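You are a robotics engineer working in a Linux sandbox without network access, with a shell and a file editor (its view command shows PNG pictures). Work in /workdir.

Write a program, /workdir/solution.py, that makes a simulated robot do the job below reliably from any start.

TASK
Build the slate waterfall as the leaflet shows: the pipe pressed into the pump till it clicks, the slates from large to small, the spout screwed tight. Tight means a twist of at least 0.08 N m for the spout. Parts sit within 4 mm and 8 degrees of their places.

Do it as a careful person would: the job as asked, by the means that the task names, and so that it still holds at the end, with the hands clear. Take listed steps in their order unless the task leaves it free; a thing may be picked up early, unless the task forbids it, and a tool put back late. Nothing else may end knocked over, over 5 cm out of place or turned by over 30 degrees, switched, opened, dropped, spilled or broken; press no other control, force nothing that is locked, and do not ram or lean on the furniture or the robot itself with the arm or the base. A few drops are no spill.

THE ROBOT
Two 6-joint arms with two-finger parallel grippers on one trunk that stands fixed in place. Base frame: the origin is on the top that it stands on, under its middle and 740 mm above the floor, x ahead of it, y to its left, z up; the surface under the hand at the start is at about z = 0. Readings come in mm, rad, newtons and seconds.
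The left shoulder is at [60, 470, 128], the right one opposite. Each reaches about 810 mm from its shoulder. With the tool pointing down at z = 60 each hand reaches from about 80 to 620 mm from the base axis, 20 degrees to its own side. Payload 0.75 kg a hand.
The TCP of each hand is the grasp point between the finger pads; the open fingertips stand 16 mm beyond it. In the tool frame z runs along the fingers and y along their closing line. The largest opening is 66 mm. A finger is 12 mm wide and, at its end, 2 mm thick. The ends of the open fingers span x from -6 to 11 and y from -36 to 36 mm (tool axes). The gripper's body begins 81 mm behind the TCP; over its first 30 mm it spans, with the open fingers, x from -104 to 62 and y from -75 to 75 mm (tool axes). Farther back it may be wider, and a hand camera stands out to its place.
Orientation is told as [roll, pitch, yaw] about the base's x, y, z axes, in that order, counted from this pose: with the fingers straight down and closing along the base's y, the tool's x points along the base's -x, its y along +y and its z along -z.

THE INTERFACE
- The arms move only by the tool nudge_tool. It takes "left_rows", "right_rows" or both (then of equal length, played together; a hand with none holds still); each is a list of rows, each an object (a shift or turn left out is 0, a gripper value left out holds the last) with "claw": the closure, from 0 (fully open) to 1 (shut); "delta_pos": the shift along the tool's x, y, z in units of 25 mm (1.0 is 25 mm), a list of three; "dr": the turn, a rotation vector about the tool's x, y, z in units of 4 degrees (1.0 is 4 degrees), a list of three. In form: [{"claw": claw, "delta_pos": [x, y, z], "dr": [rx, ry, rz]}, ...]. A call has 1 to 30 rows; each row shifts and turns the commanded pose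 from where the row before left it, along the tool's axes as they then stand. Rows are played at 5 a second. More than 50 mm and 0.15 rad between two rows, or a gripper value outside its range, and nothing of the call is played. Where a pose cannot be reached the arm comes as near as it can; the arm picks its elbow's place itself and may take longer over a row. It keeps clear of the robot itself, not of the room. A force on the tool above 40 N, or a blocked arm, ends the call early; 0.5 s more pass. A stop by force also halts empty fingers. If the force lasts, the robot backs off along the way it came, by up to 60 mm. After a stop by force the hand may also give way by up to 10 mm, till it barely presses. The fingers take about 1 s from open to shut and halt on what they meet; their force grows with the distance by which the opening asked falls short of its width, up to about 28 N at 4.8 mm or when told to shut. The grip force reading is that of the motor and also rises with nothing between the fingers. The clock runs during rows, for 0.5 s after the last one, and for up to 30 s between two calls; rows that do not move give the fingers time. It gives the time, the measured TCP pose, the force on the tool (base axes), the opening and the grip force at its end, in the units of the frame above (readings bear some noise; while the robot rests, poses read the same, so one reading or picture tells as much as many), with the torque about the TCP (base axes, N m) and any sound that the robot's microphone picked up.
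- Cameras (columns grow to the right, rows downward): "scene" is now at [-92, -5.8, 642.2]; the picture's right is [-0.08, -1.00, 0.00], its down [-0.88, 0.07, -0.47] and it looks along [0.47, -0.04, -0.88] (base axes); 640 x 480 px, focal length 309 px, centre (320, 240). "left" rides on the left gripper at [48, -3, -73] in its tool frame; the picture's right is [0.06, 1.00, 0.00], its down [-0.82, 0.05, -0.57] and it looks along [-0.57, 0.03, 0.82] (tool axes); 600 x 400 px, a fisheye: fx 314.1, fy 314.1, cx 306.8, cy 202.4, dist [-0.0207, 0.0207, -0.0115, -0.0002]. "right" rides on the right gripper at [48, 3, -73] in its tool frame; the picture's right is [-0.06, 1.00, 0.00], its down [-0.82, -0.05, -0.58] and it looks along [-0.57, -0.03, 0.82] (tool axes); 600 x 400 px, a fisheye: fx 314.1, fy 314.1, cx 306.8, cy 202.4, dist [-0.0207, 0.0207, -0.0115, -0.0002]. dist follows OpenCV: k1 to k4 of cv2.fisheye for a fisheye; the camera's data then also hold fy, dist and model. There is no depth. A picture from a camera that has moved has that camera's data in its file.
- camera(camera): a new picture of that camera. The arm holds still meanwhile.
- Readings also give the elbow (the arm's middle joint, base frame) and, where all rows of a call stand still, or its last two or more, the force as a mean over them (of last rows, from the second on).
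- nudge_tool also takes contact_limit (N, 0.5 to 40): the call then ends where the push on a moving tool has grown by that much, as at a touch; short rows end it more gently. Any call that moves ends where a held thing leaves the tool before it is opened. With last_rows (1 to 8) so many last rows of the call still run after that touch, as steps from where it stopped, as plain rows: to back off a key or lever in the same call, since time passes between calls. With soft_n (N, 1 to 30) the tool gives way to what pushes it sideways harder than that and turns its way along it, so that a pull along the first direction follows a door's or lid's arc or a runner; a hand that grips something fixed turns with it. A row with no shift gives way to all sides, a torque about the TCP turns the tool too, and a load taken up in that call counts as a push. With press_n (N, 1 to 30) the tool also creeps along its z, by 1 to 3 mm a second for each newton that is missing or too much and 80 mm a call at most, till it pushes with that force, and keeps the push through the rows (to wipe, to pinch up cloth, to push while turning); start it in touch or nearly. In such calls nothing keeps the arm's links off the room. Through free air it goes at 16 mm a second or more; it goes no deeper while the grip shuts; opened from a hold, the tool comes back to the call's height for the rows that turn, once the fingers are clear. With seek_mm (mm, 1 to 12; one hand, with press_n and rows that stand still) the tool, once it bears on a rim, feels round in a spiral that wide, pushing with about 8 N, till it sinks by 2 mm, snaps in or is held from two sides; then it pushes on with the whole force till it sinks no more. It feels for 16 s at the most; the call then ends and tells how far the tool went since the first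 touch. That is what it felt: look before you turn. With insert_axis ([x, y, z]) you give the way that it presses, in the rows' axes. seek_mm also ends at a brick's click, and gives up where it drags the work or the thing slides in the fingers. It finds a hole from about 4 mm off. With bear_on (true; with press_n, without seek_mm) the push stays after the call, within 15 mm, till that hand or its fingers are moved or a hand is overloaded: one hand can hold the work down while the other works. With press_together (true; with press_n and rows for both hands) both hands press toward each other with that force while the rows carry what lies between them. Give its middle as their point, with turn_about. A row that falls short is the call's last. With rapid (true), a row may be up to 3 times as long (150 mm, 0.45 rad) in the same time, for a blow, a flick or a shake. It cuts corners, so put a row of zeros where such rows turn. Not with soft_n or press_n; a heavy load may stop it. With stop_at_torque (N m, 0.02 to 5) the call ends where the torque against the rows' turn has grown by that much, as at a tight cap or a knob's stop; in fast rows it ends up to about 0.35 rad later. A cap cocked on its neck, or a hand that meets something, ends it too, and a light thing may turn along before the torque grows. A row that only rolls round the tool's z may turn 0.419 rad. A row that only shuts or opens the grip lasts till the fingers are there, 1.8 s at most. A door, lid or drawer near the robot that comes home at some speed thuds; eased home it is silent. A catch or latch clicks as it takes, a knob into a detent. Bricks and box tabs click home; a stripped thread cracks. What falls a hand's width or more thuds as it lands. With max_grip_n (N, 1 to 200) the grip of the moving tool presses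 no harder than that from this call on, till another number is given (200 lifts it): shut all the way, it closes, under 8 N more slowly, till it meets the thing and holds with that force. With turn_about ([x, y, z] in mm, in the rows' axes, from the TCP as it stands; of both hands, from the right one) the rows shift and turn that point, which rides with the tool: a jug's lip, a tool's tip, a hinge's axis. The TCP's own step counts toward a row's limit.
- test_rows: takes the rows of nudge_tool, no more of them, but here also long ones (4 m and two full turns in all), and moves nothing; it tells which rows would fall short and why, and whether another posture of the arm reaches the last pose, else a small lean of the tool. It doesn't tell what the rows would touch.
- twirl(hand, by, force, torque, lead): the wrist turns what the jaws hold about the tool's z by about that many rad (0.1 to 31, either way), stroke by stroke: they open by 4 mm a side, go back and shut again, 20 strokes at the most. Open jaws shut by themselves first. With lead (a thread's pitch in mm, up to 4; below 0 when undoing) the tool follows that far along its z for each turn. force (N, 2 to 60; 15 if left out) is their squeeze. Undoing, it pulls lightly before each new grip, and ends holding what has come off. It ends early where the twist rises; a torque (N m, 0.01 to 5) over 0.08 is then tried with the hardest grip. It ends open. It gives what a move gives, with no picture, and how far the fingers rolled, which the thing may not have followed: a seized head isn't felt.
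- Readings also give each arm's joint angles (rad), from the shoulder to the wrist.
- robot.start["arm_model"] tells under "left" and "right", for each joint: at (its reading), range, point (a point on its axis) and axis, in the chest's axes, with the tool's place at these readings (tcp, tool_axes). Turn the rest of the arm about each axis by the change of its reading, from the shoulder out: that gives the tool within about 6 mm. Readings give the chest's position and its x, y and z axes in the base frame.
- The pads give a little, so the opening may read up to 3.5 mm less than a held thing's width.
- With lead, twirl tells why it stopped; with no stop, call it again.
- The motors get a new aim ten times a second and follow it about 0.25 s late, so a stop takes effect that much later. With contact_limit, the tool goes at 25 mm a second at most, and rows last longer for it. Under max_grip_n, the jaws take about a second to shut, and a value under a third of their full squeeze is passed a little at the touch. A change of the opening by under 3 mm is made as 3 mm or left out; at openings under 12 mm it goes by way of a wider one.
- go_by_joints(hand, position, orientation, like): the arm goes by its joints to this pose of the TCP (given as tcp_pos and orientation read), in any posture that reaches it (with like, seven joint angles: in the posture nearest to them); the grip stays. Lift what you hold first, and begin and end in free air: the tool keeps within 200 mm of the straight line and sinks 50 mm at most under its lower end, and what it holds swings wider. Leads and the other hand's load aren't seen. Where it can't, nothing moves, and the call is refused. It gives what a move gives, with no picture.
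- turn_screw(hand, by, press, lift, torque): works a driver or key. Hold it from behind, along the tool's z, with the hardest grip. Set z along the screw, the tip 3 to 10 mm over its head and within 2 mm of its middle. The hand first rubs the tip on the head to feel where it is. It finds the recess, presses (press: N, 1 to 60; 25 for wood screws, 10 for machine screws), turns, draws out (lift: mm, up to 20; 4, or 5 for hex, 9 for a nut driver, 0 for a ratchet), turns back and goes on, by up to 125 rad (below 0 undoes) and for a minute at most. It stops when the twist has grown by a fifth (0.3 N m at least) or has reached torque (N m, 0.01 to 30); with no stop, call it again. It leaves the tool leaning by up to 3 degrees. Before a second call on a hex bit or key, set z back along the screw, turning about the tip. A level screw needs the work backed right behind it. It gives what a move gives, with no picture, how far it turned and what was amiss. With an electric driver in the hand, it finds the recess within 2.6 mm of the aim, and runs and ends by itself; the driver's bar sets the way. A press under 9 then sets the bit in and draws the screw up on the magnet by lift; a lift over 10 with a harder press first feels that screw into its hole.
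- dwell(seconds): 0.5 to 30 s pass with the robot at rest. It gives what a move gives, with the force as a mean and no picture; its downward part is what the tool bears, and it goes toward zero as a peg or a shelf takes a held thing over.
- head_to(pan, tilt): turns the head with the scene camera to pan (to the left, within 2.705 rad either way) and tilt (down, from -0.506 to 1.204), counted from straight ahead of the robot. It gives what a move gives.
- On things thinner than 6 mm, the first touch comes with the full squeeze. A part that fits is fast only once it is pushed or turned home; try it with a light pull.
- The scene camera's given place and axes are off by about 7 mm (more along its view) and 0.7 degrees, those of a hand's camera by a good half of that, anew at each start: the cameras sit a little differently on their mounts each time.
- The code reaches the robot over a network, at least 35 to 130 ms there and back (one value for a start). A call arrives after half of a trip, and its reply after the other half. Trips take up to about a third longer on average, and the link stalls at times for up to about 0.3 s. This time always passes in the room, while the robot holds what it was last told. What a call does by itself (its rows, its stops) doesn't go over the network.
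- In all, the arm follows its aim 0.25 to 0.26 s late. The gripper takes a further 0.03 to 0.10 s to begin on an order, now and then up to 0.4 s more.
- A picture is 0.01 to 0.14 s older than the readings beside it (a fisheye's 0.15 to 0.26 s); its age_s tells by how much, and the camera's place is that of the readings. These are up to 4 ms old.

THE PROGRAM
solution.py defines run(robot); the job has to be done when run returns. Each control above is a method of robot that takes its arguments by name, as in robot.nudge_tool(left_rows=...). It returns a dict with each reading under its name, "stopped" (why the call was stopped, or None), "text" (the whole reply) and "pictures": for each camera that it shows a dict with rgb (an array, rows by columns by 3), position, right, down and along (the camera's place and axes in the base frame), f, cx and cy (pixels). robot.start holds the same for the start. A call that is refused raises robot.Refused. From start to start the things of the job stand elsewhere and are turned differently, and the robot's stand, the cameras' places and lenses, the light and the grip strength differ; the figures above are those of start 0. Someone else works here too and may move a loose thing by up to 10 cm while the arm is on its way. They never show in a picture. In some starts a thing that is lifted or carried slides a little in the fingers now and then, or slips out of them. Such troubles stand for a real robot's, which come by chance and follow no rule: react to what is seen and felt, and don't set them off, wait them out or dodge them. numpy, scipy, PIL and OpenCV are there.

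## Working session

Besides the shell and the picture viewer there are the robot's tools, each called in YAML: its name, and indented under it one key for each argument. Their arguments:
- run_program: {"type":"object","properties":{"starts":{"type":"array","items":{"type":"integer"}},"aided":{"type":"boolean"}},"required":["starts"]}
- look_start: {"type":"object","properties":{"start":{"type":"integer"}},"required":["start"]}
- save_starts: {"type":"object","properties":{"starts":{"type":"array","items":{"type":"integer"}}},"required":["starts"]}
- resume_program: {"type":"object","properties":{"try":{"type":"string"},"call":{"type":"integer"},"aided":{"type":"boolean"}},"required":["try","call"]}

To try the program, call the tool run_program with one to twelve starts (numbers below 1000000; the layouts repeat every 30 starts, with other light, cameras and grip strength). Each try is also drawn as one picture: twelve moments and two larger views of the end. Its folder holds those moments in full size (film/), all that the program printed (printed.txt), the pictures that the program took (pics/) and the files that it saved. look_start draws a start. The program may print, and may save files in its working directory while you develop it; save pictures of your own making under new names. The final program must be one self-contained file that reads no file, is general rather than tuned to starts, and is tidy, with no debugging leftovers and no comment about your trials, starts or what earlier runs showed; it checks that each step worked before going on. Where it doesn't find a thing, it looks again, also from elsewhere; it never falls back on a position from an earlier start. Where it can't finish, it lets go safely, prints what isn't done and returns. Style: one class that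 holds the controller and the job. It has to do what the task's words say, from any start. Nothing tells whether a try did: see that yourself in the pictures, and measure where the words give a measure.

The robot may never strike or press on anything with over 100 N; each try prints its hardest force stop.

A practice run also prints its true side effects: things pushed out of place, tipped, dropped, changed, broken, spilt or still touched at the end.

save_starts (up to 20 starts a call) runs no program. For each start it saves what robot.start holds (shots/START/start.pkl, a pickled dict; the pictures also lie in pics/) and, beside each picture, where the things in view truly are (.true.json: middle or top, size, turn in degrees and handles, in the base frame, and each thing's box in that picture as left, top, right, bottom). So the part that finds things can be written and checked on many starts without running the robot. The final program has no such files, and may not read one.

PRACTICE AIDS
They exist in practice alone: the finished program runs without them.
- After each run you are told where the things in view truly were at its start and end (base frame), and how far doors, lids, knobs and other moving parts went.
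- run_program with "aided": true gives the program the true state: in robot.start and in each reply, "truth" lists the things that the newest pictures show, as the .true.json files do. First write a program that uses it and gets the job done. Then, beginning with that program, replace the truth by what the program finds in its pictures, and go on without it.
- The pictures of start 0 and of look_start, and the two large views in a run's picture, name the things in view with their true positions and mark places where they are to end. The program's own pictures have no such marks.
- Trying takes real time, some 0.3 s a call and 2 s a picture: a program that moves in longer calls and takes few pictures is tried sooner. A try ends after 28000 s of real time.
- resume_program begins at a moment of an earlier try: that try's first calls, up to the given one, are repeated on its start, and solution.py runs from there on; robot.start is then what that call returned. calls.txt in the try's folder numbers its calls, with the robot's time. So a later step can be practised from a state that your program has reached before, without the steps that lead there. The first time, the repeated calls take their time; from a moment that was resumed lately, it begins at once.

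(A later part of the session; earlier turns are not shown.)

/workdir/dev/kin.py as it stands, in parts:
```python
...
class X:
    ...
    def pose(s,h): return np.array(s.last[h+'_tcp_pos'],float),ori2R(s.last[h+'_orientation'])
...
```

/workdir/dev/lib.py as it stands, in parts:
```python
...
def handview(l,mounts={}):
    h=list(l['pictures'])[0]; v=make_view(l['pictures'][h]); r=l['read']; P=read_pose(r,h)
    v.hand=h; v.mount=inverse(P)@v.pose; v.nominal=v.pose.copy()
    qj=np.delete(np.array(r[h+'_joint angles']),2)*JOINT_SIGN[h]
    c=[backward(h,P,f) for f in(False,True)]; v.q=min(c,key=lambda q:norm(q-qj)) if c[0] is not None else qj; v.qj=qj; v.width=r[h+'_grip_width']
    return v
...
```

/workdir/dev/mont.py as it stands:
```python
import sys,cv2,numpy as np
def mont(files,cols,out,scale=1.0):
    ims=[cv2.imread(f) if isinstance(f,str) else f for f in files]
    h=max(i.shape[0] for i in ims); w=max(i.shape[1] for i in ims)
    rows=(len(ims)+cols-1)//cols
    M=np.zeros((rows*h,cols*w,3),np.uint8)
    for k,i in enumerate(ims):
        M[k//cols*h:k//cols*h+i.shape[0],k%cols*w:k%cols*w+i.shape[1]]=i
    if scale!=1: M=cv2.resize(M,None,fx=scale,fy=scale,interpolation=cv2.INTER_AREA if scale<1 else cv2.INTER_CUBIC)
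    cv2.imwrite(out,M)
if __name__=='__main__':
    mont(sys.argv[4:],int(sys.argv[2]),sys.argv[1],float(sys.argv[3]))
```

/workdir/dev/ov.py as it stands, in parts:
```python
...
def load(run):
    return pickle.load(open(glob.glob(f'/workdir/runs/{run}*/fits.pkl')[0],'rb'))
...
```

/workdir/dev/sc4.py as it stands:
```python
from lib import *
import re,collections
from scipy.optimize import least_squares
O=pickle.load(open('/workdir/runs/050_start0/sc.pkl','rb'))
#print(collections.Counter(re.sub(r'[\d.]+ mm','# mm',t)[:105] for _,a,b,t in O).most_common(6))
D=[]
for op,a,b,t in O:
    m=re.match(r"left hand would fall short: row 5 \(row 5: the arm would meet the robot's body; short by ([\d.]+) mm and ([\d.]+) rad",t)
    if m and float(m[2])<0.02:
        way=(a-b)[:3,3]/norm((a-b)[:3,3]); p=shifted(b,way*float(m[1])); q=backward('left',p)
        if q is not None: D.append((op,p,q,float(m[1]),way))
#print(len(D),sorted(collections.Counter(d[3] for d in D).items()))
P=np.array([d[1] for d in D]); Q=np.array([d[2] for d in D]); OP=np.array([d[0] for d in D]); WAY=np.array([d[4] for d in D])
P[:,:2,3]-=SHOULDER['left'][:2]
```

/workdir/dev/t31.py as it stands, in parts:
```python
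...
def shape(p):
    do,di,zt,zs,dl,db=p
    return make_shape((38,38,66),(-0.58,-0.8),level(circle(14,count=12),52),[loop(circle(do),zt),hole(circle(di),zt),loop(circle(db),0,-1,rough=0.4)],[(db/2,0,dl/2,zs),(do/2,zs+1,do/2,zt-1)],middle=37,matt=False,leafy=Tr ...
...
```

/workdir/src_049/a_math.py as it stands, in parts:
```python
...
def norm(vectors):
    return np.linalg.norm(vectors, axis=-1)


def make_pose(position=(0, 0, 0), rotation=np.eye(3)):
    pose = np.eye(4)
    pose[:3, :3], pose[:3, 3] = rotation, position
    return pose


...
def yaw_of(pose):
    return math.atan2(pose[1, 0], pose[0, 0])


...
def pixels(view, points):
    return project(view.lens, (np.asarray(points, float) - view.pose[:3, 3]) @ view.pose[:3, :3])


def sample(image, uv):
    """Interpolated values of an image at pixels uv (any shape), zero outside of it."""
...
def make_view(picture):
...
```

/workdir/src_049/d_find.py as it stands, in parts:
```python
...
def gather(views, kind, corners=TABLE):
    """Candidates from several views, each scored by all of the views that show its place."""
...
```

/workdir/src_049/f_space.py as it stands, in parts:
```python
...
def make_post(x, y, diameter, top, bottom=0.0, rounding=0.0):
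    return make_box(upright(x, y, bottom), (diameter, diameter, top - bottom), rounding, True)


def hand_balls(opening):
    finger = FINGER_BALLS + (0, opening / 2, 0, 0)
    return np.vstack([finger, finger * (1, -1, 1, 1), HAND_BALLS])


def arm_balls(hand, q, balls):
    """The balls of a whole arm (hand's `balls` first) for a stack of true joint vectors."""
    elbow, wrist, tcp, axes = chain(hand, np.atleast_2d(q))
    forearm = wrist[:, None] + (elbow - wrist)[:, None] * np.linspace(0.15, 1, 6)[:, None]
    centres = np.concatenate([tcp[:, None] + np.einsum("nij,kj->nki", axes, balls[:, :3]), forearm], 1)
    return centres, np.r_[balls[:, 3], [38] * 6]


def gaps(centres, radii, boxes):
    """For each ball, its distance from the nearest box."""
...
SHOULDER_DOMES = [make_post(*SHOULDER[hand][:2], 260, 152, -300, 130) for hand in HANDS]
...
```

View /workdir/view/a.png

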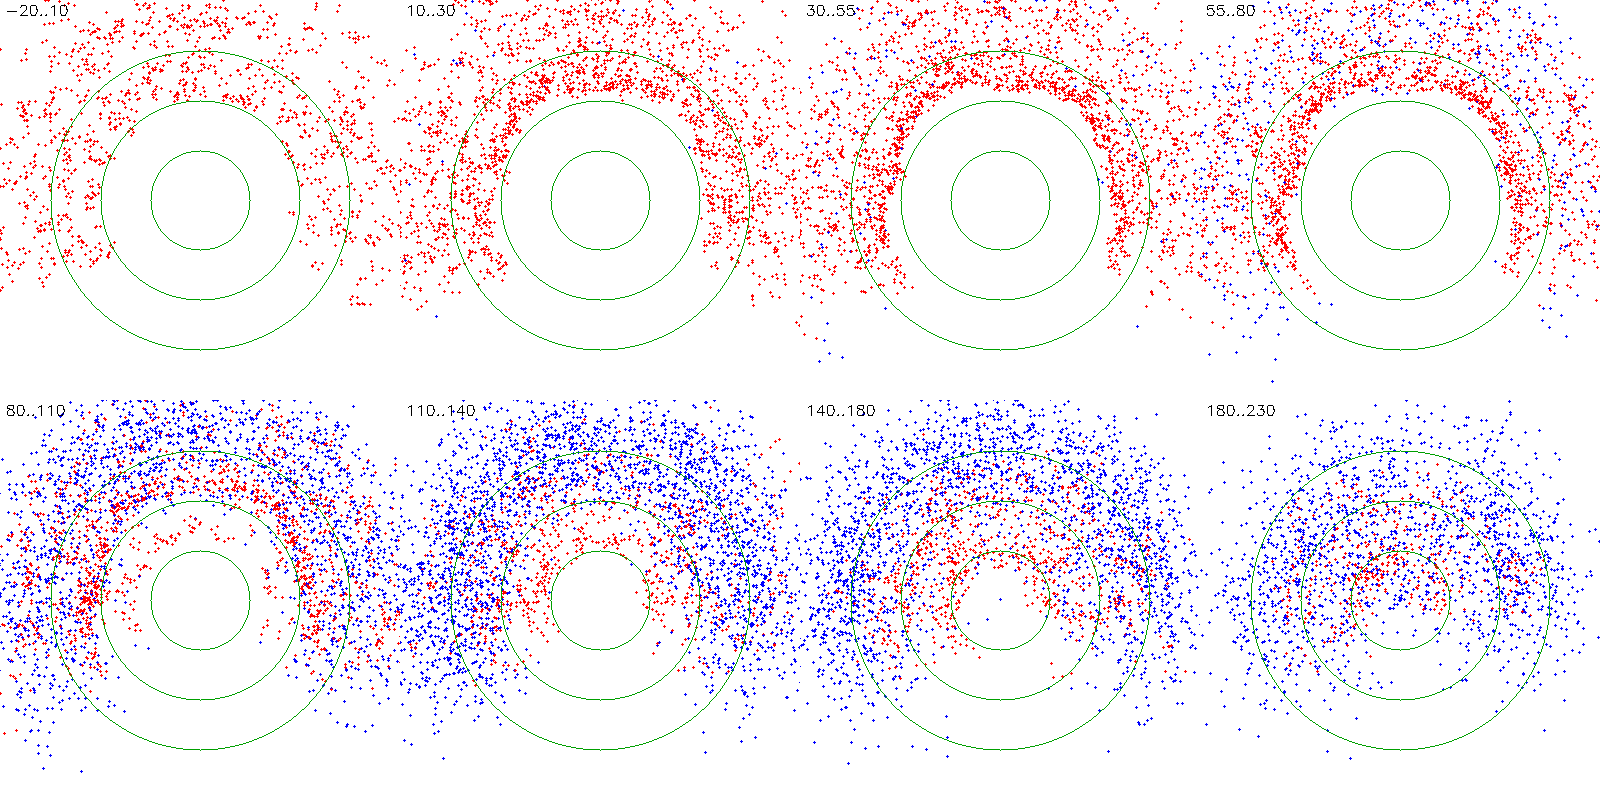

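```bash
cd /workdir/dev; cat > sc7.py <<'E'
from sc4 import *
rng=np.random.default_rng(0)
def sdf(c,r):
    x,y,z=c[...,0],np.abs(c[...,1]),c[...,2]
    flat=np.max([x-r[0],y-r[1],x*math.cos(r[2]/100)+y*math.sin(r[2]/100)-r[3]],0)
    b=np.stack([flat,z-r[4]],-1); g1=norm(np.maximum(b,0))+np.minimum(b.max(-1),0)
    b=np.stack([np.hypot(x,y)-r[5],z-r[6]],-1); g2=norm(np.maximum(b,0))+np.minimum(b.max(-1),0)
    return np.stack([g1,g2],-1)
KF,KH=6,4
def gap(x,P=P,OP=OP):
    F=x[:4*KF].reshape(KF,4); H=x[4*KF:4*(KF+KH)].reshape(KH,4); r=x[4*(KF+KH):]
    B=np.repeat(np.vstack([F,H])[None],len(P),0); B[:,:KF,1]+=OP[:,None]/2; B=np.concatenate([B,B*(1,-1,1,1)],1)
    c=P[:,None,:3,3]+np.einsum('nij,nkj->nki',P[:,:3,:3],B[...,:3])
    return sdf(c,r)-B[...,3,None]
best=None
for trial in range(6):
    x0=np.r_[np.array([(0,1,14,3),(0,4,-6,8),(10,7,-30,12),(-8,7,-30,12),(15,20,-62,18),(-10,15,-62,18),(1,54,-102,25),(51,0,-78,16),(-80,0,-125,28),(0,27,-145,34)]).ravel(),[108,110,70,120,85,55,170]]+rng.normal(size=4*(KF+KH)+7)*4
    f=lambda x:np.r_[gap(x).min((1,2)),(x-x0)*0.03]
    s=least_squares(f,x0,loss='soft_l1',f_scale=2,max_nfev=60); e=gap(s.x).min((1,2))
    print(np.percentile(e,[1,5,25,50,75,95,99]).round(1),s.cost)
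    if best is None or s.cost<best.cost: best=s
x=best.x; K=KF+KH; print(x[:4*K].reshape(K,4).round(),x[4*K:].round()); G=gap(x); a,b=np.unravel_index(G.reshape(len(G),-1).argmin(1),G.shape[1:]); print(collections.Counter(zip((a%K).tolist(),b.tolist())))
e=G.min((1,2)); print(e[OP==66].mean(),e[OP==30].mean(),np.percentile(e[P[:,2,3]<40],[1,5,25,50,75,95,99]).round(1))
E
python3 sc7.py
```

```text
[-19.6 -10.7  -3.3   0.1   2.9   7.8  13.7] 4792.61598098035
[-20.5 -10.4  -3.4   0.2   2.8   8.1  13.7] 4925.435232541555
[-19.1 -10.8  -3.2   0.1   2.8   7.9  12.2] 4650.742241015634
[-18.8 -11.   -3.4   0.1   3.    7.8  11.4] 4837.056628256746
[-18.7 -10.5  -3.4   0.1   3.    8.   12.4] 4832.361093251634
[-20.3  -9.7  -2.7   0.1   2.7   7.2  10.6] 4298.398297854155
[[   1.    2.   11.  -26.]
 [ -22.   23.  -12.  -34.]
 [  16.   22.   -7.  -34.]
 [  -1.   -7.  -47.   -7.]
 [  31.   34.  -58.  -34.]
 [ -30.   28.  -60.  -29.]
 [  18.   88.  -83.  -38.]
 [  44.  -15.  -95.  -19.]
 [-100.   17. -117.  -21.]
 [  -7.   61. -109.  -17.]] [135. 136. 118. 133. 127.  74. 218.]
Counter({(0, 0): 128, (2, 0): 99, (4, 0): 92, (1, 0): 74, (6, 0): 73, (5, 0): 53, (9, 0): 50, (8, 0): 40, (7, 0): 39, (3, 0): 33, (2, 1): 23, (3, 1): 19, (5, 1): 15, (4, 1): 13, (0, 1): 12, (1, 1): 9, (7, 1): 8, (8, 1): 6, (9, 1): 5, (6, 1): 2})
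-0.5849761770468193 -0.3898827253183095 [-24.1  -9.3  -2.8   0.    2.5   6.9   9.6]
```

```bash
cd /workdir/dev; cat > sc8.py <<'E'
from sc4 import *
rng=np.random.default_rng(0)
def sdf(c,r):
    x,y,z=c[...,0],np.abs(c[...,1]),c[...,2]
    flat=np.max([x-r[0],y-r[0],x*math.cos(r[1]/100)+y*math.sin(r[1]/100)-r[2]],0)
    return np.stack([np.maximum(flat,z-r[3]),np.maximum(np.hypot(x,y)-r[4],z-r[5])],-1)
KF,KH=3,3
def gap(x,P=P,OP=OP):
    F=x[:3*KF].reshape(KF,3); H=x[3*KF:3*(KF+KH)].reshape(KH,3); r=x[3*(KF+KH):]
    F=np.vstack([np.linspace(F[0],F[1],3),np.linspace(F[1],F[2],4)[1:]])
    B=np.repeat(np.vstack([F,F*(-1,1,1),H])[None],len(P),0); B[:,:2*len(F),1]+=OP[:,None]/2; B=np.concatenate([B,B*(1,-1,1)],1)
    c=P[:,None,:3,3]+np.einsum('nij,nkj->nki',P[:,:3,:3],B)
    return sdf(c,r)
best=None
for trial in range(8):
    x0=np.r_[np.array([(6,5,18),(20,23,-10),(30,31,-58),(18,88,-83),(64,15,-90),(-110,17,-117)]).ravel(),[105,110,102,95,45,170]]+rng.normal(size=3*(KF+KH)+6)*5
    f=lambda x:np.r_[gap(x).min((1,2))*np.where(P[:,2,3]<100,1,0.3),(x-x0)*0.03]
    s=least_squares(f,x0,loss='soft_l1',f_scale=2,max_nfev=80); e=gap(s.x).min((1,2))
    print(np.percentile(e,[1,5,25,50,75,95,99]).round(1),s.cost)
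    if best is None or s.cost<best.cost: best=s
x=best.x; K=KF+KH; print(x[:3*K].reshape(K,3).round(),x[3*K:].round()); G=gap(x)
e=G.min((1,2)); print(e[OP==66].mean(),e[OP==30].mean(),np.percentile(e[P[:,2,3]<40],[1,5,25,50,75,95,99]).round(1))
for name,boxes in (('dome',SHOULDER_DOMES),('post',[make_post(60,470,230,90,-50),make_post(60,470,110,180)])):
    e=np.array([gaps(*arm_balls('left',q,hand_balls(o)),boxes).min() for q,o in zip(Q,OP)]); print(name,np.percentile(e[P[:,2,3]<40],[1,5,25,50,75,95,99]).round(1),np.percentile(e,[1,5,25,50,75,95,99]).round(1))
E
python3 sc8.py
```

```text
[-19.2 -10.8  -3.3   0.1   3.1   8.8  15. ] 3943.8615362338146
[-20.4 -10.7  -3.6   0.1   3.2   8.4  14.1] 3959.482072561728
[-22.2 -10.3  -3.4   0.    3.4   8.5  13.9] 3967.738150248658
[-20.2 -11.   -3.2   0.1   3.4   8.7  14.9] 3971.6474696974783
[-20.2 -11.1  -4.1   0.1   2.9   7.5  11.8] 3997.0503964459094
[-19.7 -10.9  -3.6   0.3   3.1   8.4  14.8] 3945.3558672342438
[-19.3 -10.9  -3.4   0.1   3.4   8.7  15.4] 3988.8852575562632
[-19.  -10.3  -3.4   0.1   3.2   8.5  14.2] 3926.1425399859872
[[   7.    3.    8.]
 [  19.   19.  -20.]
 [  28.   31.  -73.]
 [  14.   79.  -89.]
 [  60.    7.  -87.]
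 [-104.   28. -108.]] [108. 115. 106.  96.  47. 182.]
-0.3059490589237841 -0.16227700751993196 [-25.9  -9.9  -3.5   0.    3.    7.5  13.2]
dome [-34.6 -26.8 -15.3  -7.7  -0.1   6.7  11.1] [-33.2 -26.5 -15.   -6.5   1.2  14.9  39.8]
post [-19.6 -13.9  -6.   -0.8   4.2   9.8  12.5] [-22.  -15.2  -6.6  -1.    4.    9.6  13.4]
```

```bash
cd /workdir; sed -n 55,80p runs/049_start99/calls.txt | cut -c1-250; ls runs/049_start99/pics | head -50 | tr '\n' ' '; cat dev/ov.py; cat mkexp; ls shots/2/pics; python3 -c "
import json;d=json.load(open('shots/9/pics/000_scene.true.json'));print(d.keys());print([(t['name'],t['centre'],t['yaw']) for t in d['things']])"
```

```text
55 120.5 s dwell
56 120.5 s camera
57 123.7 s nudge_tool
58 124.8 s dwell
59 124.8 s camera
60 128.8 s nudge_tool
61 129.8 s dwell
62 129.8 s camera
63 132.6 s nudge_tool
64 133.7 s dwell
65 133.7 s camera
66 136.9 s nudge_tool
67 137.9 s dwell
68 138.0 s camera
69 142.5 s nudge_tool
70 143.6 s dwell
71 143.6 s camera
72 149.6 s nudge_tool
73 150.6 s nudge_tool
74 151.3 s go_by_joints
75 152.9 s nudge_tool
76 153.7 s go_by_joints
77 154.7 s dwell
78 154.8 s camera
79 161.8 s nudge_tool
80 167.2 s nudge_tool
000_left.json 000_left.png 000_right.json 000_right.png 000_scene.json 000_scene.png 006_scene.json 006_scene.png 009_scene.json 009_scene.png 012_scene.json 012_scene.png 016_left.json 016_left.png 020_left.json 020_left.png 024_left.json 024_left.png 028_left.json 028_left.png 032_left.json 032_left.png 037_left.json 037_left.png 042_left.json 042_left.png 047_left.json 047_left.png 051_left.json 051_left.png 055_left.json 055_left.png 059_left.json 059_left.png 067_right.json 067_right.png 070_right.json 070_right.png 074_right.json 074_right.png 077_right.json 077_right.png 081_right.json 081_right.png 084_right.json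 084_right.png 088_right.json 088_right.png 096_right.json 096_right.png from lib import *
def load(run):
    return pickle.load(open(glob.glob(f'/workdir/runs/{run}*/fits.pkl')[0],'rb'))
def mkview(I,v):
    idx,hand,pose,lens,uv,agree,free=v; rgb=blur(cv2.imdecode(I[idx],1).astype(np.float32),0.7)
    return Record(lens=lens,pose=pose,rgb=rgb,tones=tones(rgb),free=np.unpackbits(free).reshape(rgb.shape[:2]).astype(np.float32),hand=hand,fields={})
def tile(I,f,v,size=420,full=False,pose=None):
    V=mkview(I,v); sh=SHAPES[f['kind']]; pose=f['pose'] if pose is None else pose; e=visible_edges(V,sh,pose).uv
    e=e[(e[:,0]>0)&(e[:,0]<600)&(e[:,1]>0)&(e[:,1]<400)]
    c,r=((300,200),300) if full or not len(e) else ((e.max(0)+e.min(0))/2,max(np.ptp(e,axis=0).max()/2+15,40))
    sc=size/2/r; im=cv2.resize(np.uint8(255*np.clip(V.rgb[:,:,::-1]/255,0,1)**.75*(0.7+0.3*V.free[...,None])),None,fx=sc,fy=sc,interpolation=cv2.INTER_CUBIC)
    P=lambda p:(int(((p[0]+.5)*sc-.5)*16),int(((p[1]+.5)*sc-.5)*16))
    for p in e: cv2.circle(im,P(p),14,(0,0,255),-1,cv2.LINE_AA,4)
    for p,a in zip(v[4],v[5]):
        if a>.3: cv2.circle(im,P(p),12,(0,255,0),-1,cv2.LINE_AA,4)
    im=cv2.copyMakeBorder(im,size,size,size,size,cv2.BORDER_CONSTANT); im=cv2.getRectSubPix(im,(size,size),(float(c[0]*sc+size),float(c[1]*sc+size)))
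    im=np.ascontiguousarray(im[::-1,::-1]) if V.lens.dist is not None else im
    cv2.putText(im,f"{f['n']} {f['who']} {f['kind']} {f['support']:.2f}",(4,14),0,.45,(0,255,255)); return im
if __name__=='__main__':
    ims=[]
    for a in sys.argv[1:]:
        if '_' in a: F,I=load(a); continue
        n=int(a.rstrip('f')); f=F[n]; f['n']=n
        ims+=[tile(I,f,v,full=a.endswith('f')) for v in f['views']]
    mont(ims,min(len(ims),4 if len(ims)>6 else 3),'/workdir/view/a.png')
#!/bin/bash
# mkexp checkpoint.pkl exp.py
cd /workdir; cat src/[a-z]_*.py dev/hook.py > solution.py
python3 -c "import sys,zlib,base64; print('BLOB=%r' % base64.b64encode(zlib.compress(open('$1','rb').read())).decode())" >> solution.py
cat dev/$2 >> solution.py; python3 -c "import solution"; echo $1
000_left.json
000_left.png
000_left.true.json
000_right.json
000_right.png
000_right.true.json
000_scene.json
000_scene.png
000_scene.true.json
dict_keys(['time_s', 'things'])
[('waterfall basin', [299.0, 54.0, 28.0], -26.0), ('cordless pump', [314.0, 298.0, 17.0], 110.0), ('filter jacket', [190.0, 352.0, 13.0], -4.0), ('basin deck', [391.0, 436.0, 11.0], -170.0), ('largest slate', [301.0, -198.0, 5.0], 10.0), ('spacer', [229.0, -118.0, 7.0], 6.0), ('large slate', [422.0, -372.0, 5.0], -1.0), ('spacer', [375.0, -124.0, 7.0], -144.0), ('middle slate', [104.0, -268.0, 5.0], -70.0), ('spacer', [219.0, -333.0, 7.0], 147.0), ('small slate', [608.0, -290.0, 5.0], -106.0), ('spacer', [290.0, -296.0, 7.0], 84.0), ('smallest slate', [119.0, 73.0, 5.0], -81.0), ('plant cup', [128.0, -46.0, 33.0], 96.0), ('plant cup', [478.0, -293.0, 33.0], -46.0), ('riser pipe', [217.0, 421.0, 84.0], -101.0)]
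```

View /workdir/runs/049_start99/film/05_143s.png

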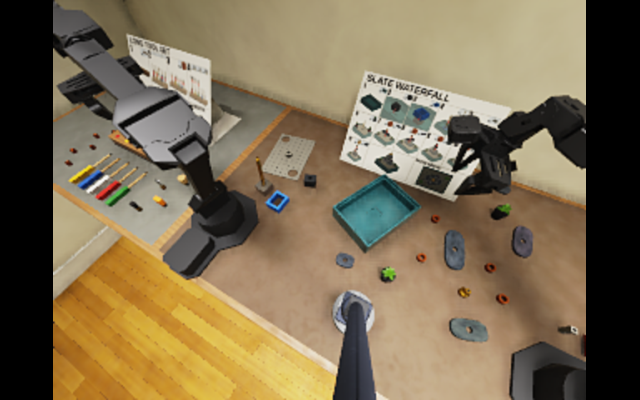

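```bash
cd /workdir/dev; cat > t.py <<'E'
from lib import *
import json
ims=[]
for n in (9,6,2,3,4,5,7,8,10,11,12,13):
    d=pickle.load(open('/workdir/shots/%d/start.pkl'%n,'rb')); v=make_view(d['pictures']['scene'])
    X,Y=np.meshgrid(np.arange(900,350,-3.),np.arange(700,-800,-3.),indexing='ij')
    im=np.uint8(sample(v.rgb,pixels(v,np.stack([X,Y,0*X],-1)))[...,::-1]).copy()
    for x in (500,600,700,800): cv2.line(im,(0,int((900-x)/3)),(500,int((900-x)/3)),(0,0,255) if x==700 else (255,0,0),1)
    cv2.putText(im,str(n),(5,15),0,.5,(0,0,0)); ims.append(im)
cv2.imwrite('/workdir/view/a.png',np.vstack([np.hstack(ims[k:k+3]) for k in range(0,12,3)]))
for n in ('088','096'):
    j=json.load(open('/workdir/runs/049_start99/pics/%s_right.json'%n)); print({k:j[k] for k in j if k in('position','along')})
E
python3 t.py
```

```text
{'position': [359.6, -155.9, 291.4], 'along': [-0.1866, 0.7308, -0.6566]}
{'position': [514.4, -299.7, 241.0], 'along': [0.479, 0.1596, -0.8632]}
```

View /workdir/view/a.png

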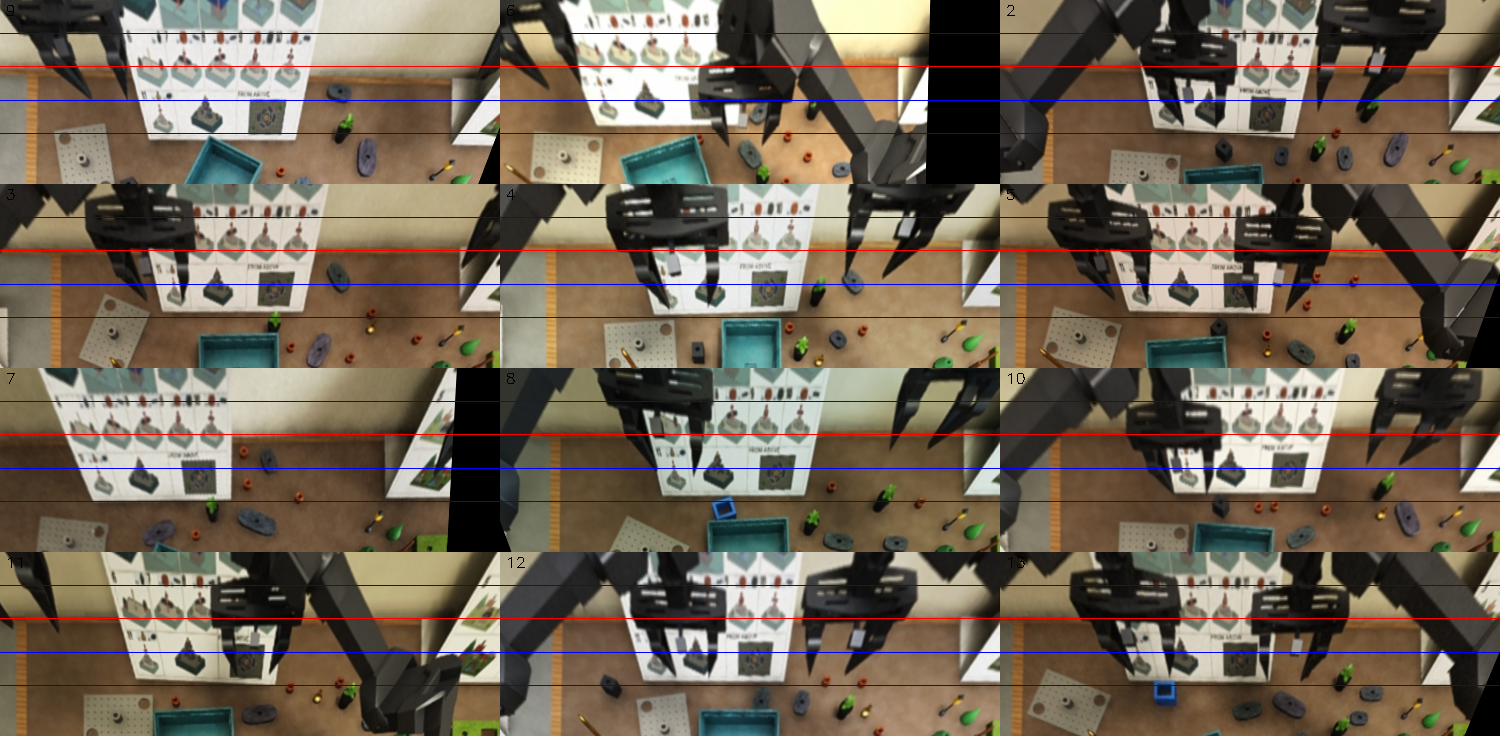

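```bash
cd /workdir/dev; cat ../src/d_find.py; cat > t.py <<'E'
from lib import *
import json
ims=[]
def pic(f):
    j=json.load(open(f[:-4]+'.json')); j['rgb']=cv2.imread(f)[...,::-1]; return make_view(j)
for r in sorted(glob.glob('/workdir/runs/049*')+glob.glob('/workdir/runs/042*'))[-12:]:
    V=[pic(f) for f in sorted(glob.glob(r+'/pics/*scene.png'))[1:4]]; v=V[2]
    X,Y=np.meshgrid(np.arange(800,-50,-3.),np.arange(1300,300,-3.),indexing='ij')
    im=np.uint8(sample(v.rgb,pixels(v,np.stack([X,Y,0*X],-1)))[...,::-1]).copy()
    for x in (200,400,600): cv2.line(im,(0,int((800-x)/3)),(500,int((800-x)/3)),(255,0,0),1)
    for y in (600,800,1000): cv2.line(im,(int((1300-y)/3),0),(int((1300-y)/3),300),(255,0,0),1)
    cv2.putText(im,r[-8:],(5,15),0,.5,(0,0,255)); ims.append(im)
    print(r[-8:],[(h.pose[:2,3].round().tolist(),round(math.degrees(yaw_of(h.pose))),round(h.score,2)) for h in gather(V,"leaflet",[(200,-1100),(620,1200)]) if h.score>.25])
cv2.imwrite('/workdir/view/a.png',np.vstack([np.hstack(ims[k:k+4]) for k in range(0,12,4)]))
E
python3 t.py
```

```text
# ---------------------------------------------------------------- finding parts on the table

TABLE = np.array([(-20.0, -660.0), (700.0, 780.0)])


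def table_grid(spacing, corners=TABLE):
    steps = [np.arange(low, high, spacing) for low, high in np.transpose(corners)]
    return level(np.stack(np.meshgrid(*steps), -1).reshape(-1, 2), 0)


def beside_table(view):
    """The picture's tones less those of the bare table."""
    uv = pixels(view, table_grid(8, [(-40, -600), (650, 650)]))
    seen = sample(view.tones, uv)[sample(view.free, uv) > 0.99]
    tan = seen[(seen[:, 1] > 0.05) & (seen[:, 2] < -0.03)]
    return view.tones - (np.median(tan, 0) if len(tan) > 20 else (4.8, 0.2, -0.3)).astype(np.float32)


def likeness(contrast, shape):
    """For each pixel, how well (0 to 1) it has the shape's colour."""
    best = np.zeros(contrast.shape[:2], np.float32)
    for colour in shape.colours:
        strength = float(norm(colour))
        along = contrast[..., 1:] @ colour / strength ** 2
        across = contrast[..., 1:] @ (colour[::-1] * np.float32([1, -1])) / strength
        hue = np.exp(-(across / (0.04 + 0.22 * strength * np.clip(along, 0.5, 1.5))) ** 2)
        best = np.maximum(best, np.clip(np.minimum(2 * along - 0.4, 5 - 2 * along), 0, 1) * hue)
    return best * ((contrast[..., 0] > shape.shade[0]) & (contrast[..., 0] < shape.shade[1]))


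def colour_share(view, alike, points):
    """The mean likeness over the unhidden points (the last axis but one); little in view counts against it."""
    uv = pixels(view, points)
    shown = sample(view.free, uv)
    return (sample(alike, uv) * shown).sum(-1) / np.maximum(shown.sum(-1), 0.5 * shown.shape[-1])


def slide_spread(shape, shift=4.0, swivel=0.08):
    return [shift, shift, 0, 0, 0, 0 if shape.round else swivel]


def detect(view, kind, corners=TABLE, most=8):
    """Places where a part of this kind may stand, each with a score of its colour and its edges."""
    shape, base = SHAPES[kind], upright(0, 0, 5 if kind == "pipe" else 0)
    alike = likeness(beside_table(view), shape)
    spacing = np.clip(shape.size[1] / 5, 4, 16)
    grid = table_grid(spacing, corners)
    grid = grid[sample(cv2.dilate(blur(alike * view.free, 1), np.ones((9, 9))),
                       pixels(view, grid + shape.patch[0] * (1 if kind == "leaflet" else UP))) > 0.15]
    yaws = [0] if shape.round else np.radians([-8, 0, 8] if kind == "leaflet" else np.arange(0, 180, 15))
    response = np.array([colour_share(view, alike, grid[:, None] + apply(upright(0, 0, 0, yaw), shape.patch)) -
                         colour_share(view, alike, grid[:, None] + apply(upright(0, 0, 0, yaw), shape.fringe)) * 0.6
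                         for yaw in yaws])
    best, found = response.max(0, initial=0), []
    while len(found) < most and best.max(initial=0) > 0.2:
        at = best.argmax()
        best[norm(grid - grid[at]) < max(0.6 * shape.size[1], 20)] = 0
        pose = upright(*grid[at], yaws[response[:, at].argmax()]) @ base
        turns = (0,) if shape.round else np.radians(np.arange(-12, 13, 4))
        pose = search(view, shape, pose, 6 + 1.5 * spacing, turns, alike=alike)
        result = fit([view], shape, pose, slide_spread(shape))
        found.append(Record(kind=kind, pose=result.pose, score=rate(view, kind, result, alike)))
    return sorted(found, key=lambda thing: -thing.score)


def rate(view, kind, result, alike):
    """How well (0 to 1) a fitted part agrees with the picture in edges and colour."""
    shape = SHAPES[kind]
    colour = colour_share(view, alike, apply(result.pose, shape.patch))
    colour -= 0.5 * colour_share(view, alike, apply(result.pose, shape.fringe))
    edges = result.support * min(1, 0.5 + result.seen * 0.7) * (1.2 if shape.leafy and view.hand else 1)
    return edges * np.clip((0.6 if view.hand else 0.35) + colour, 0, 1)


def stand_support(view, pipe_pose):
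    """How well the pipe's stand shows under a pipe."""
    shape = SHAPES["stand"]
    pose = search(view, shape, upright(*pipe_pose[:2, 3]), 8, np.radians(np.arange(0, 90, 10)))
    return fit([view], shape, pose, slide_spread(shape)).support


def gather(views, kind, corners=TABLE):
    """Candidates from several views, each scored by all of the views that show its place."""
    found = [(view, hint) for view in views for hint in detect(view, kind, corners)]
    for view, hint in found if kind == "pipe" else ():
        hint.score *= 0.4 + 0.6 * stand_support(view, hint.pose)
    hints = []
    for _, hint in sorted(found, key=lambda pair: -pair[1].score):
        if all(apart(hint, other) > 20 for other in hints):
            scores = [max([other.score for source, other in found if source is view and apart(hint, other) <= 20],
                          default=0.2) for view in views if sample(view.free, pixels(view, hint.pose[:3, 3])) > 0.99]
            hints.append(Record(kind=kind, pose=hint.pose, score=(hint.score + np.mean(scores or [0.2])) / 2))
    return hints


def apart(thing, other):
    return norm(thing.pose[:2, 3] - other.pose[:2, 3])


def overlap(thing, other):
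    """Whether the middle of one thing lies within, or right at, the other."""
    return any((np.abs(apply(inverse(a.pose), b.pose[:3, 3])[:2]) < np.array(SHAPES[a.kind].size[:2]) / 2 + 5).all()
               for a, b in ((thing, other), (other, thing)))


def clutter(view):
    """For each pixel, how unlike (0 to 1) the bare table it is, in the light or in a shadow."""
    contrast = beside_table(view)
    tinted = np.hypot(contrast[..., 1], contrast[..., 2]) / 0.1 - 1
    return np.clip(np.maximum(tinted, np.abs(contrast[..., 0] + 0.2) / 0.2 - 2.5), 0, 1) * view.free
_start61 [([502.0, 228.0], -3, np.float32(0.97)), ([526.0, -668.0], 1, np.float64(0.72)), ([526.0, 364.0], -3, np.float32(0.57)), ([522.0, 270.0], -2, np.float64(0.52)), ([498.0, 139.0], -3, np.float32(0.54)), ([506.0, 316.0], -3, np.float64(0.43)), ([528.0, 419.0], -2, np.float64(0.38)), ([339.0, 1133.0], 1, np.float32(0.43)), ([497.0, 116.0], -3, np.float64(0.33)), ([505.0, 82.0], -3, np.float64(0.33)), ([517.0, -494.0], 0, np.float64(0.3)), ([498.0, -24.0], -3, np.float64(0.29)), ([637.0, 229.0], -2, np.float32(0.29))]
_start66 [([514.0, 206.0], 0, np.float32(0.78)), ([511.0, -682.0], 0, np.float64(0.64)), ([520.0, 358.0], -1, np.float32(0.51)), ([518.0, 129.0], 0, np.float32(0.47)), ([519.0, 264.0], -1, np.float32(0.41)), ([519.0, 37.0], 2, np.float64(0.33)), ([340.0, 1114.0], 0, np.float32(0.37)), ([639.0, 223.0], 0, np.float64(0.3)), ([635.0, 200.0], 0, np.float64(0.28)), ([521.0, -50.0], 2, np.float64(0.28)), ([285.0, 1056.0], 0, np.float32(0.29))]
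_start67 [([522.0, 212.0], -2, np.float32(0.97)), ([505.0, -680.0], 0, np.float64(0.66)), ([513.0, 187.0], -1, np.float64(0.5)), ([536.0, 349.0], -3, np.float32(0.54)), ([519.0, 125.0], -2, np.float32(0.56)), ([505.0, -634.0], -2, np.float64(0.47)), ([516.0, 297.0], -2, np.float64(0.43)), ([524.0, 255.0], -2, np.float64(0.46)), ([502.0, -776.0], -1, np.float64(0.39)), ([365.0, 1125.0], 0, np.float32(0.43)), ([584.0, -721.0], -6, np.float64(0.36)), ([517.0, 65.0], -2, np.float64(0.33)), ([499.0, -608.0], -1, np.float64(0.32)), ([641.0, 207.0], -5, np.float64(0.27))]
_start74 [([526.0, -4.0], -2, np.float32(0.9)), ([541.0, -902.0], -1, np.float64(0.78)), ([533.0, -23.0], -1, np.float64(0.8)), ([380.0, 931.0], -1, np.float32(0.58)), ([522.0, -98.0], -2, np.float32(0.54)), ([542.0, -850.0], -1, np.float64(0.46)), ([528.0, 40.0], -2, np.float64(0.44)), ([331.0, 892.0], -1, np.float64(0.4)), ([541.0, -997.0], 0, np.float64(0.4)), ([287.0, 852.0], -4, np.float32(0.42)), ([521.0, -123.0], -2, np.float64(0.4)), ([532.0, 133.0], -3, np.float32(0.41)), ([321.0, 874.0], 0, np.float64(0.36)), ([543.0, -790.0], -1, np.float64(0.36)), ([413.0, 958.0], 3, np.float64(0.28))]
_start79 [([520.0, 73.0], 2, np.float32(0.94)), ([319.0, 900.0], 1, np.float32(0.63)), ([508.0, 213.0], 1, np.float32(0.49)), ([522.0, -14.0], 2, np.float64(0.41)), ([510.0, 120.0], 2, np.float64(0.38)), ([516.0, 162.0], 2, np.float64(0.34)), ([507.0, 270.0], 1, np.float64(0.32)), ([496.0, 404.0], 3, np.float64(0.3)), ([243.0, 830.0], -4, np.float32(0.35)), ([524.0, -94.0], 2, np.float64(0.29)), ([304.0, 117.0], -4, np.float64(0.28)), ([636.0, 106.0], 2, np.float64(0.27))]
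_start81 [([475.0, 61.0], 0, np.float32(0.68)), ([474.0, -816.0], 2, np.float64(0.54)), ([475.0, -26.0], 0, np.float32(0.5)), ([602.0, -906.0], -6, np.float64(0.37)), ([538.0, 1170.0], -8, np.float32(0.39)), ([610.0, 55.0], -2, np.float64(0.34)), ([490.0, 1141.0], -3, np.float32(0.35)), ([472.0, 116.0], 0, np.float64(0.29)), ([589.0, 96.0], 0, np.float32(0.33)), ([476.0, -912.0], 0, np.float32(0.29)), ([587.0, -978.0], 12, np.float32(0.29))]
start107 [([529.0, -687.0], 0, np.float64(0.79)), ([528.0, 206.0], -1, np.float32(0.95)), ([530.0, -644.0], -1, np.float64(0.49)), ([538.0, 295.0], 0, np.float64(0.39)), ([538.0, 340.0], -1, np.float32(0.45)), ([362.0, 480.0], -1, np.float64(0.37)), ([536.0, 248.0], 0, np.float64(0.42)), ([368.0, 1142.0], 1, np.float32(0.42)), ([527.0, 108.0], -1, np.float64(0.34)), ([522.0, -562.0], -1, np.float64(0.36)), ([482.0, -664.0], 3, np.float64(0.36)), ([316.0, 1079.0], -3, np.float32(0.39)), ([520.0, 446.0], 7, np.float64(0.32)), ([654.0, 203.0], -1, np.float64(0.26)), ([523.0, -477.0], 0, np.float64(0.25))]
start118 [([523.0, -687.0], 0, np.float64(0.79)), ([526.0, 210.0], 0, np.float32(0.98)), ([525.0, 345.0], 0, np.float32(0.58)), ([525.0, 156.0], 0, np.float32(0.58)), ([523.0, -629.0], 0, np.float32(0.56)), ([524.0, 252.0], 0, np.float32(0.55)), ([346.0, 1104.0], 0, np.float32(0.49)), ([525.0, 64.0], 0, np.float64(0.35)), ([525.0, 104.0], 0, np.float64(0.33)), ([531.0, 545.0], -2, np.float64(0.31)), ([524.0, -530.0], 0, np.float64(0.31))]
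_start96 [([527.0, 213.0], 1, np.float32(0.96)), ([534.0, -689.0], -1, np.float32(0.84)), ([339.0, 1108.0], 0, np.float32(0.59)), ([490.0, -667.0], 3, np.float64(0.48)), ([530.0, 130.0], 0, np.float32(0.56)), ([520.0, 348.0], 1, np.float32(0.5)), ([530.0, 259.0], 1, np.float32(0.49)), ([533.0, -641.0], 1, np.float64(0.41)), ([291.0, 1051.0], -2, np.float32(0.42)), ([343.0, 1134.0], -2, np.float32(0.29)), ([615.0, -731.0], -7, np.float32(0.27)), ([247.0, 1018.0], 4, np.float32(0.26))]
_start97 [([519.0, 211.0], -1, np.float32(0.98)), ([507.0, -680.0], 0, np.float64(0.74)), ([527.0, 350.0], -1, np.float32(0.57)), ([525.0, 257.0], -1, np.float32(0.57)), ([527.0, 383.0], -1, np.float64(0.48)), ([507.0, -648.0], -1, np.float64(0.49)), ([345.0, 1103.0], -1, np.float32(0.39)), ([476.0, 221.0], -11, np.float64(0.33)), ([315.0, 316.0], 1, np.float64(0.31)), ([321.0, 202.0], 1, np.float64(0.27)), ([506.0, -464.0], -1, np.float64(0.26)), ([198.0, 959.0], 5, np.float32(0.25))]
_start98 [([526.0, 10.0], 1, np.float32(0.97)), ([534.0, -892.0], 0, np.float64(0.74)), ([339.0, 905.0], 0, np.float32(0.74)), ([530.0, -74.0], 1, np.float32(0.55)), ([520.0, 76.0], 1, np.float64(0.4)), ([436.0, 985.0], 0, np.float64(0.34)), ([320.0, 889.0], 2, np.float64(0.4)), ([526.0, 54.0], 1, np.float64(0.42)), ([525.0, 148.0], 0, np.float32(0.42)), ([261.0, 834.0], -5, np.float64(0.36)), ([615.0, -950.0], -5, np.float64(0.33)), ([382.0, 943.0], 3, np.float64(0.31)), ([351.0, 948.0], -4, np.float32(0.34)), ([339.0, 841.0], 0, np.float64(0.31)), ([540.0, -1092.0], 2, np.float32(0.33))]
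_start99 [([478.0, -840.0], 0, np.float64(0.79)), ([471.0, 43.0], 2, np.float32(0.95)), ([483.0, -864.0], 3, np.float64(0.54)), ([478.0, -790.0], 1, np.float64(0.49)), ([282.0, 948.0], 0, np.float32(0.56)), ([433.0, -808.0], 3, np.float64(0.47)), ([473.0, -50.0], 2, np.float64(0.43)), ([463.0, 87.0], 2, np.float32(0.49)), ([466.0, 181.0], 2, np.float32(0.45)), ([478.0, -71.0], 1, np.float64(0.34)), ([201.0, 870.0], 2, np.float64(0.26)), ([282.0, 971.0], 0, np.float32(0.29)), ([582.0, 72.0], 2, np.float64(0.25))]
```

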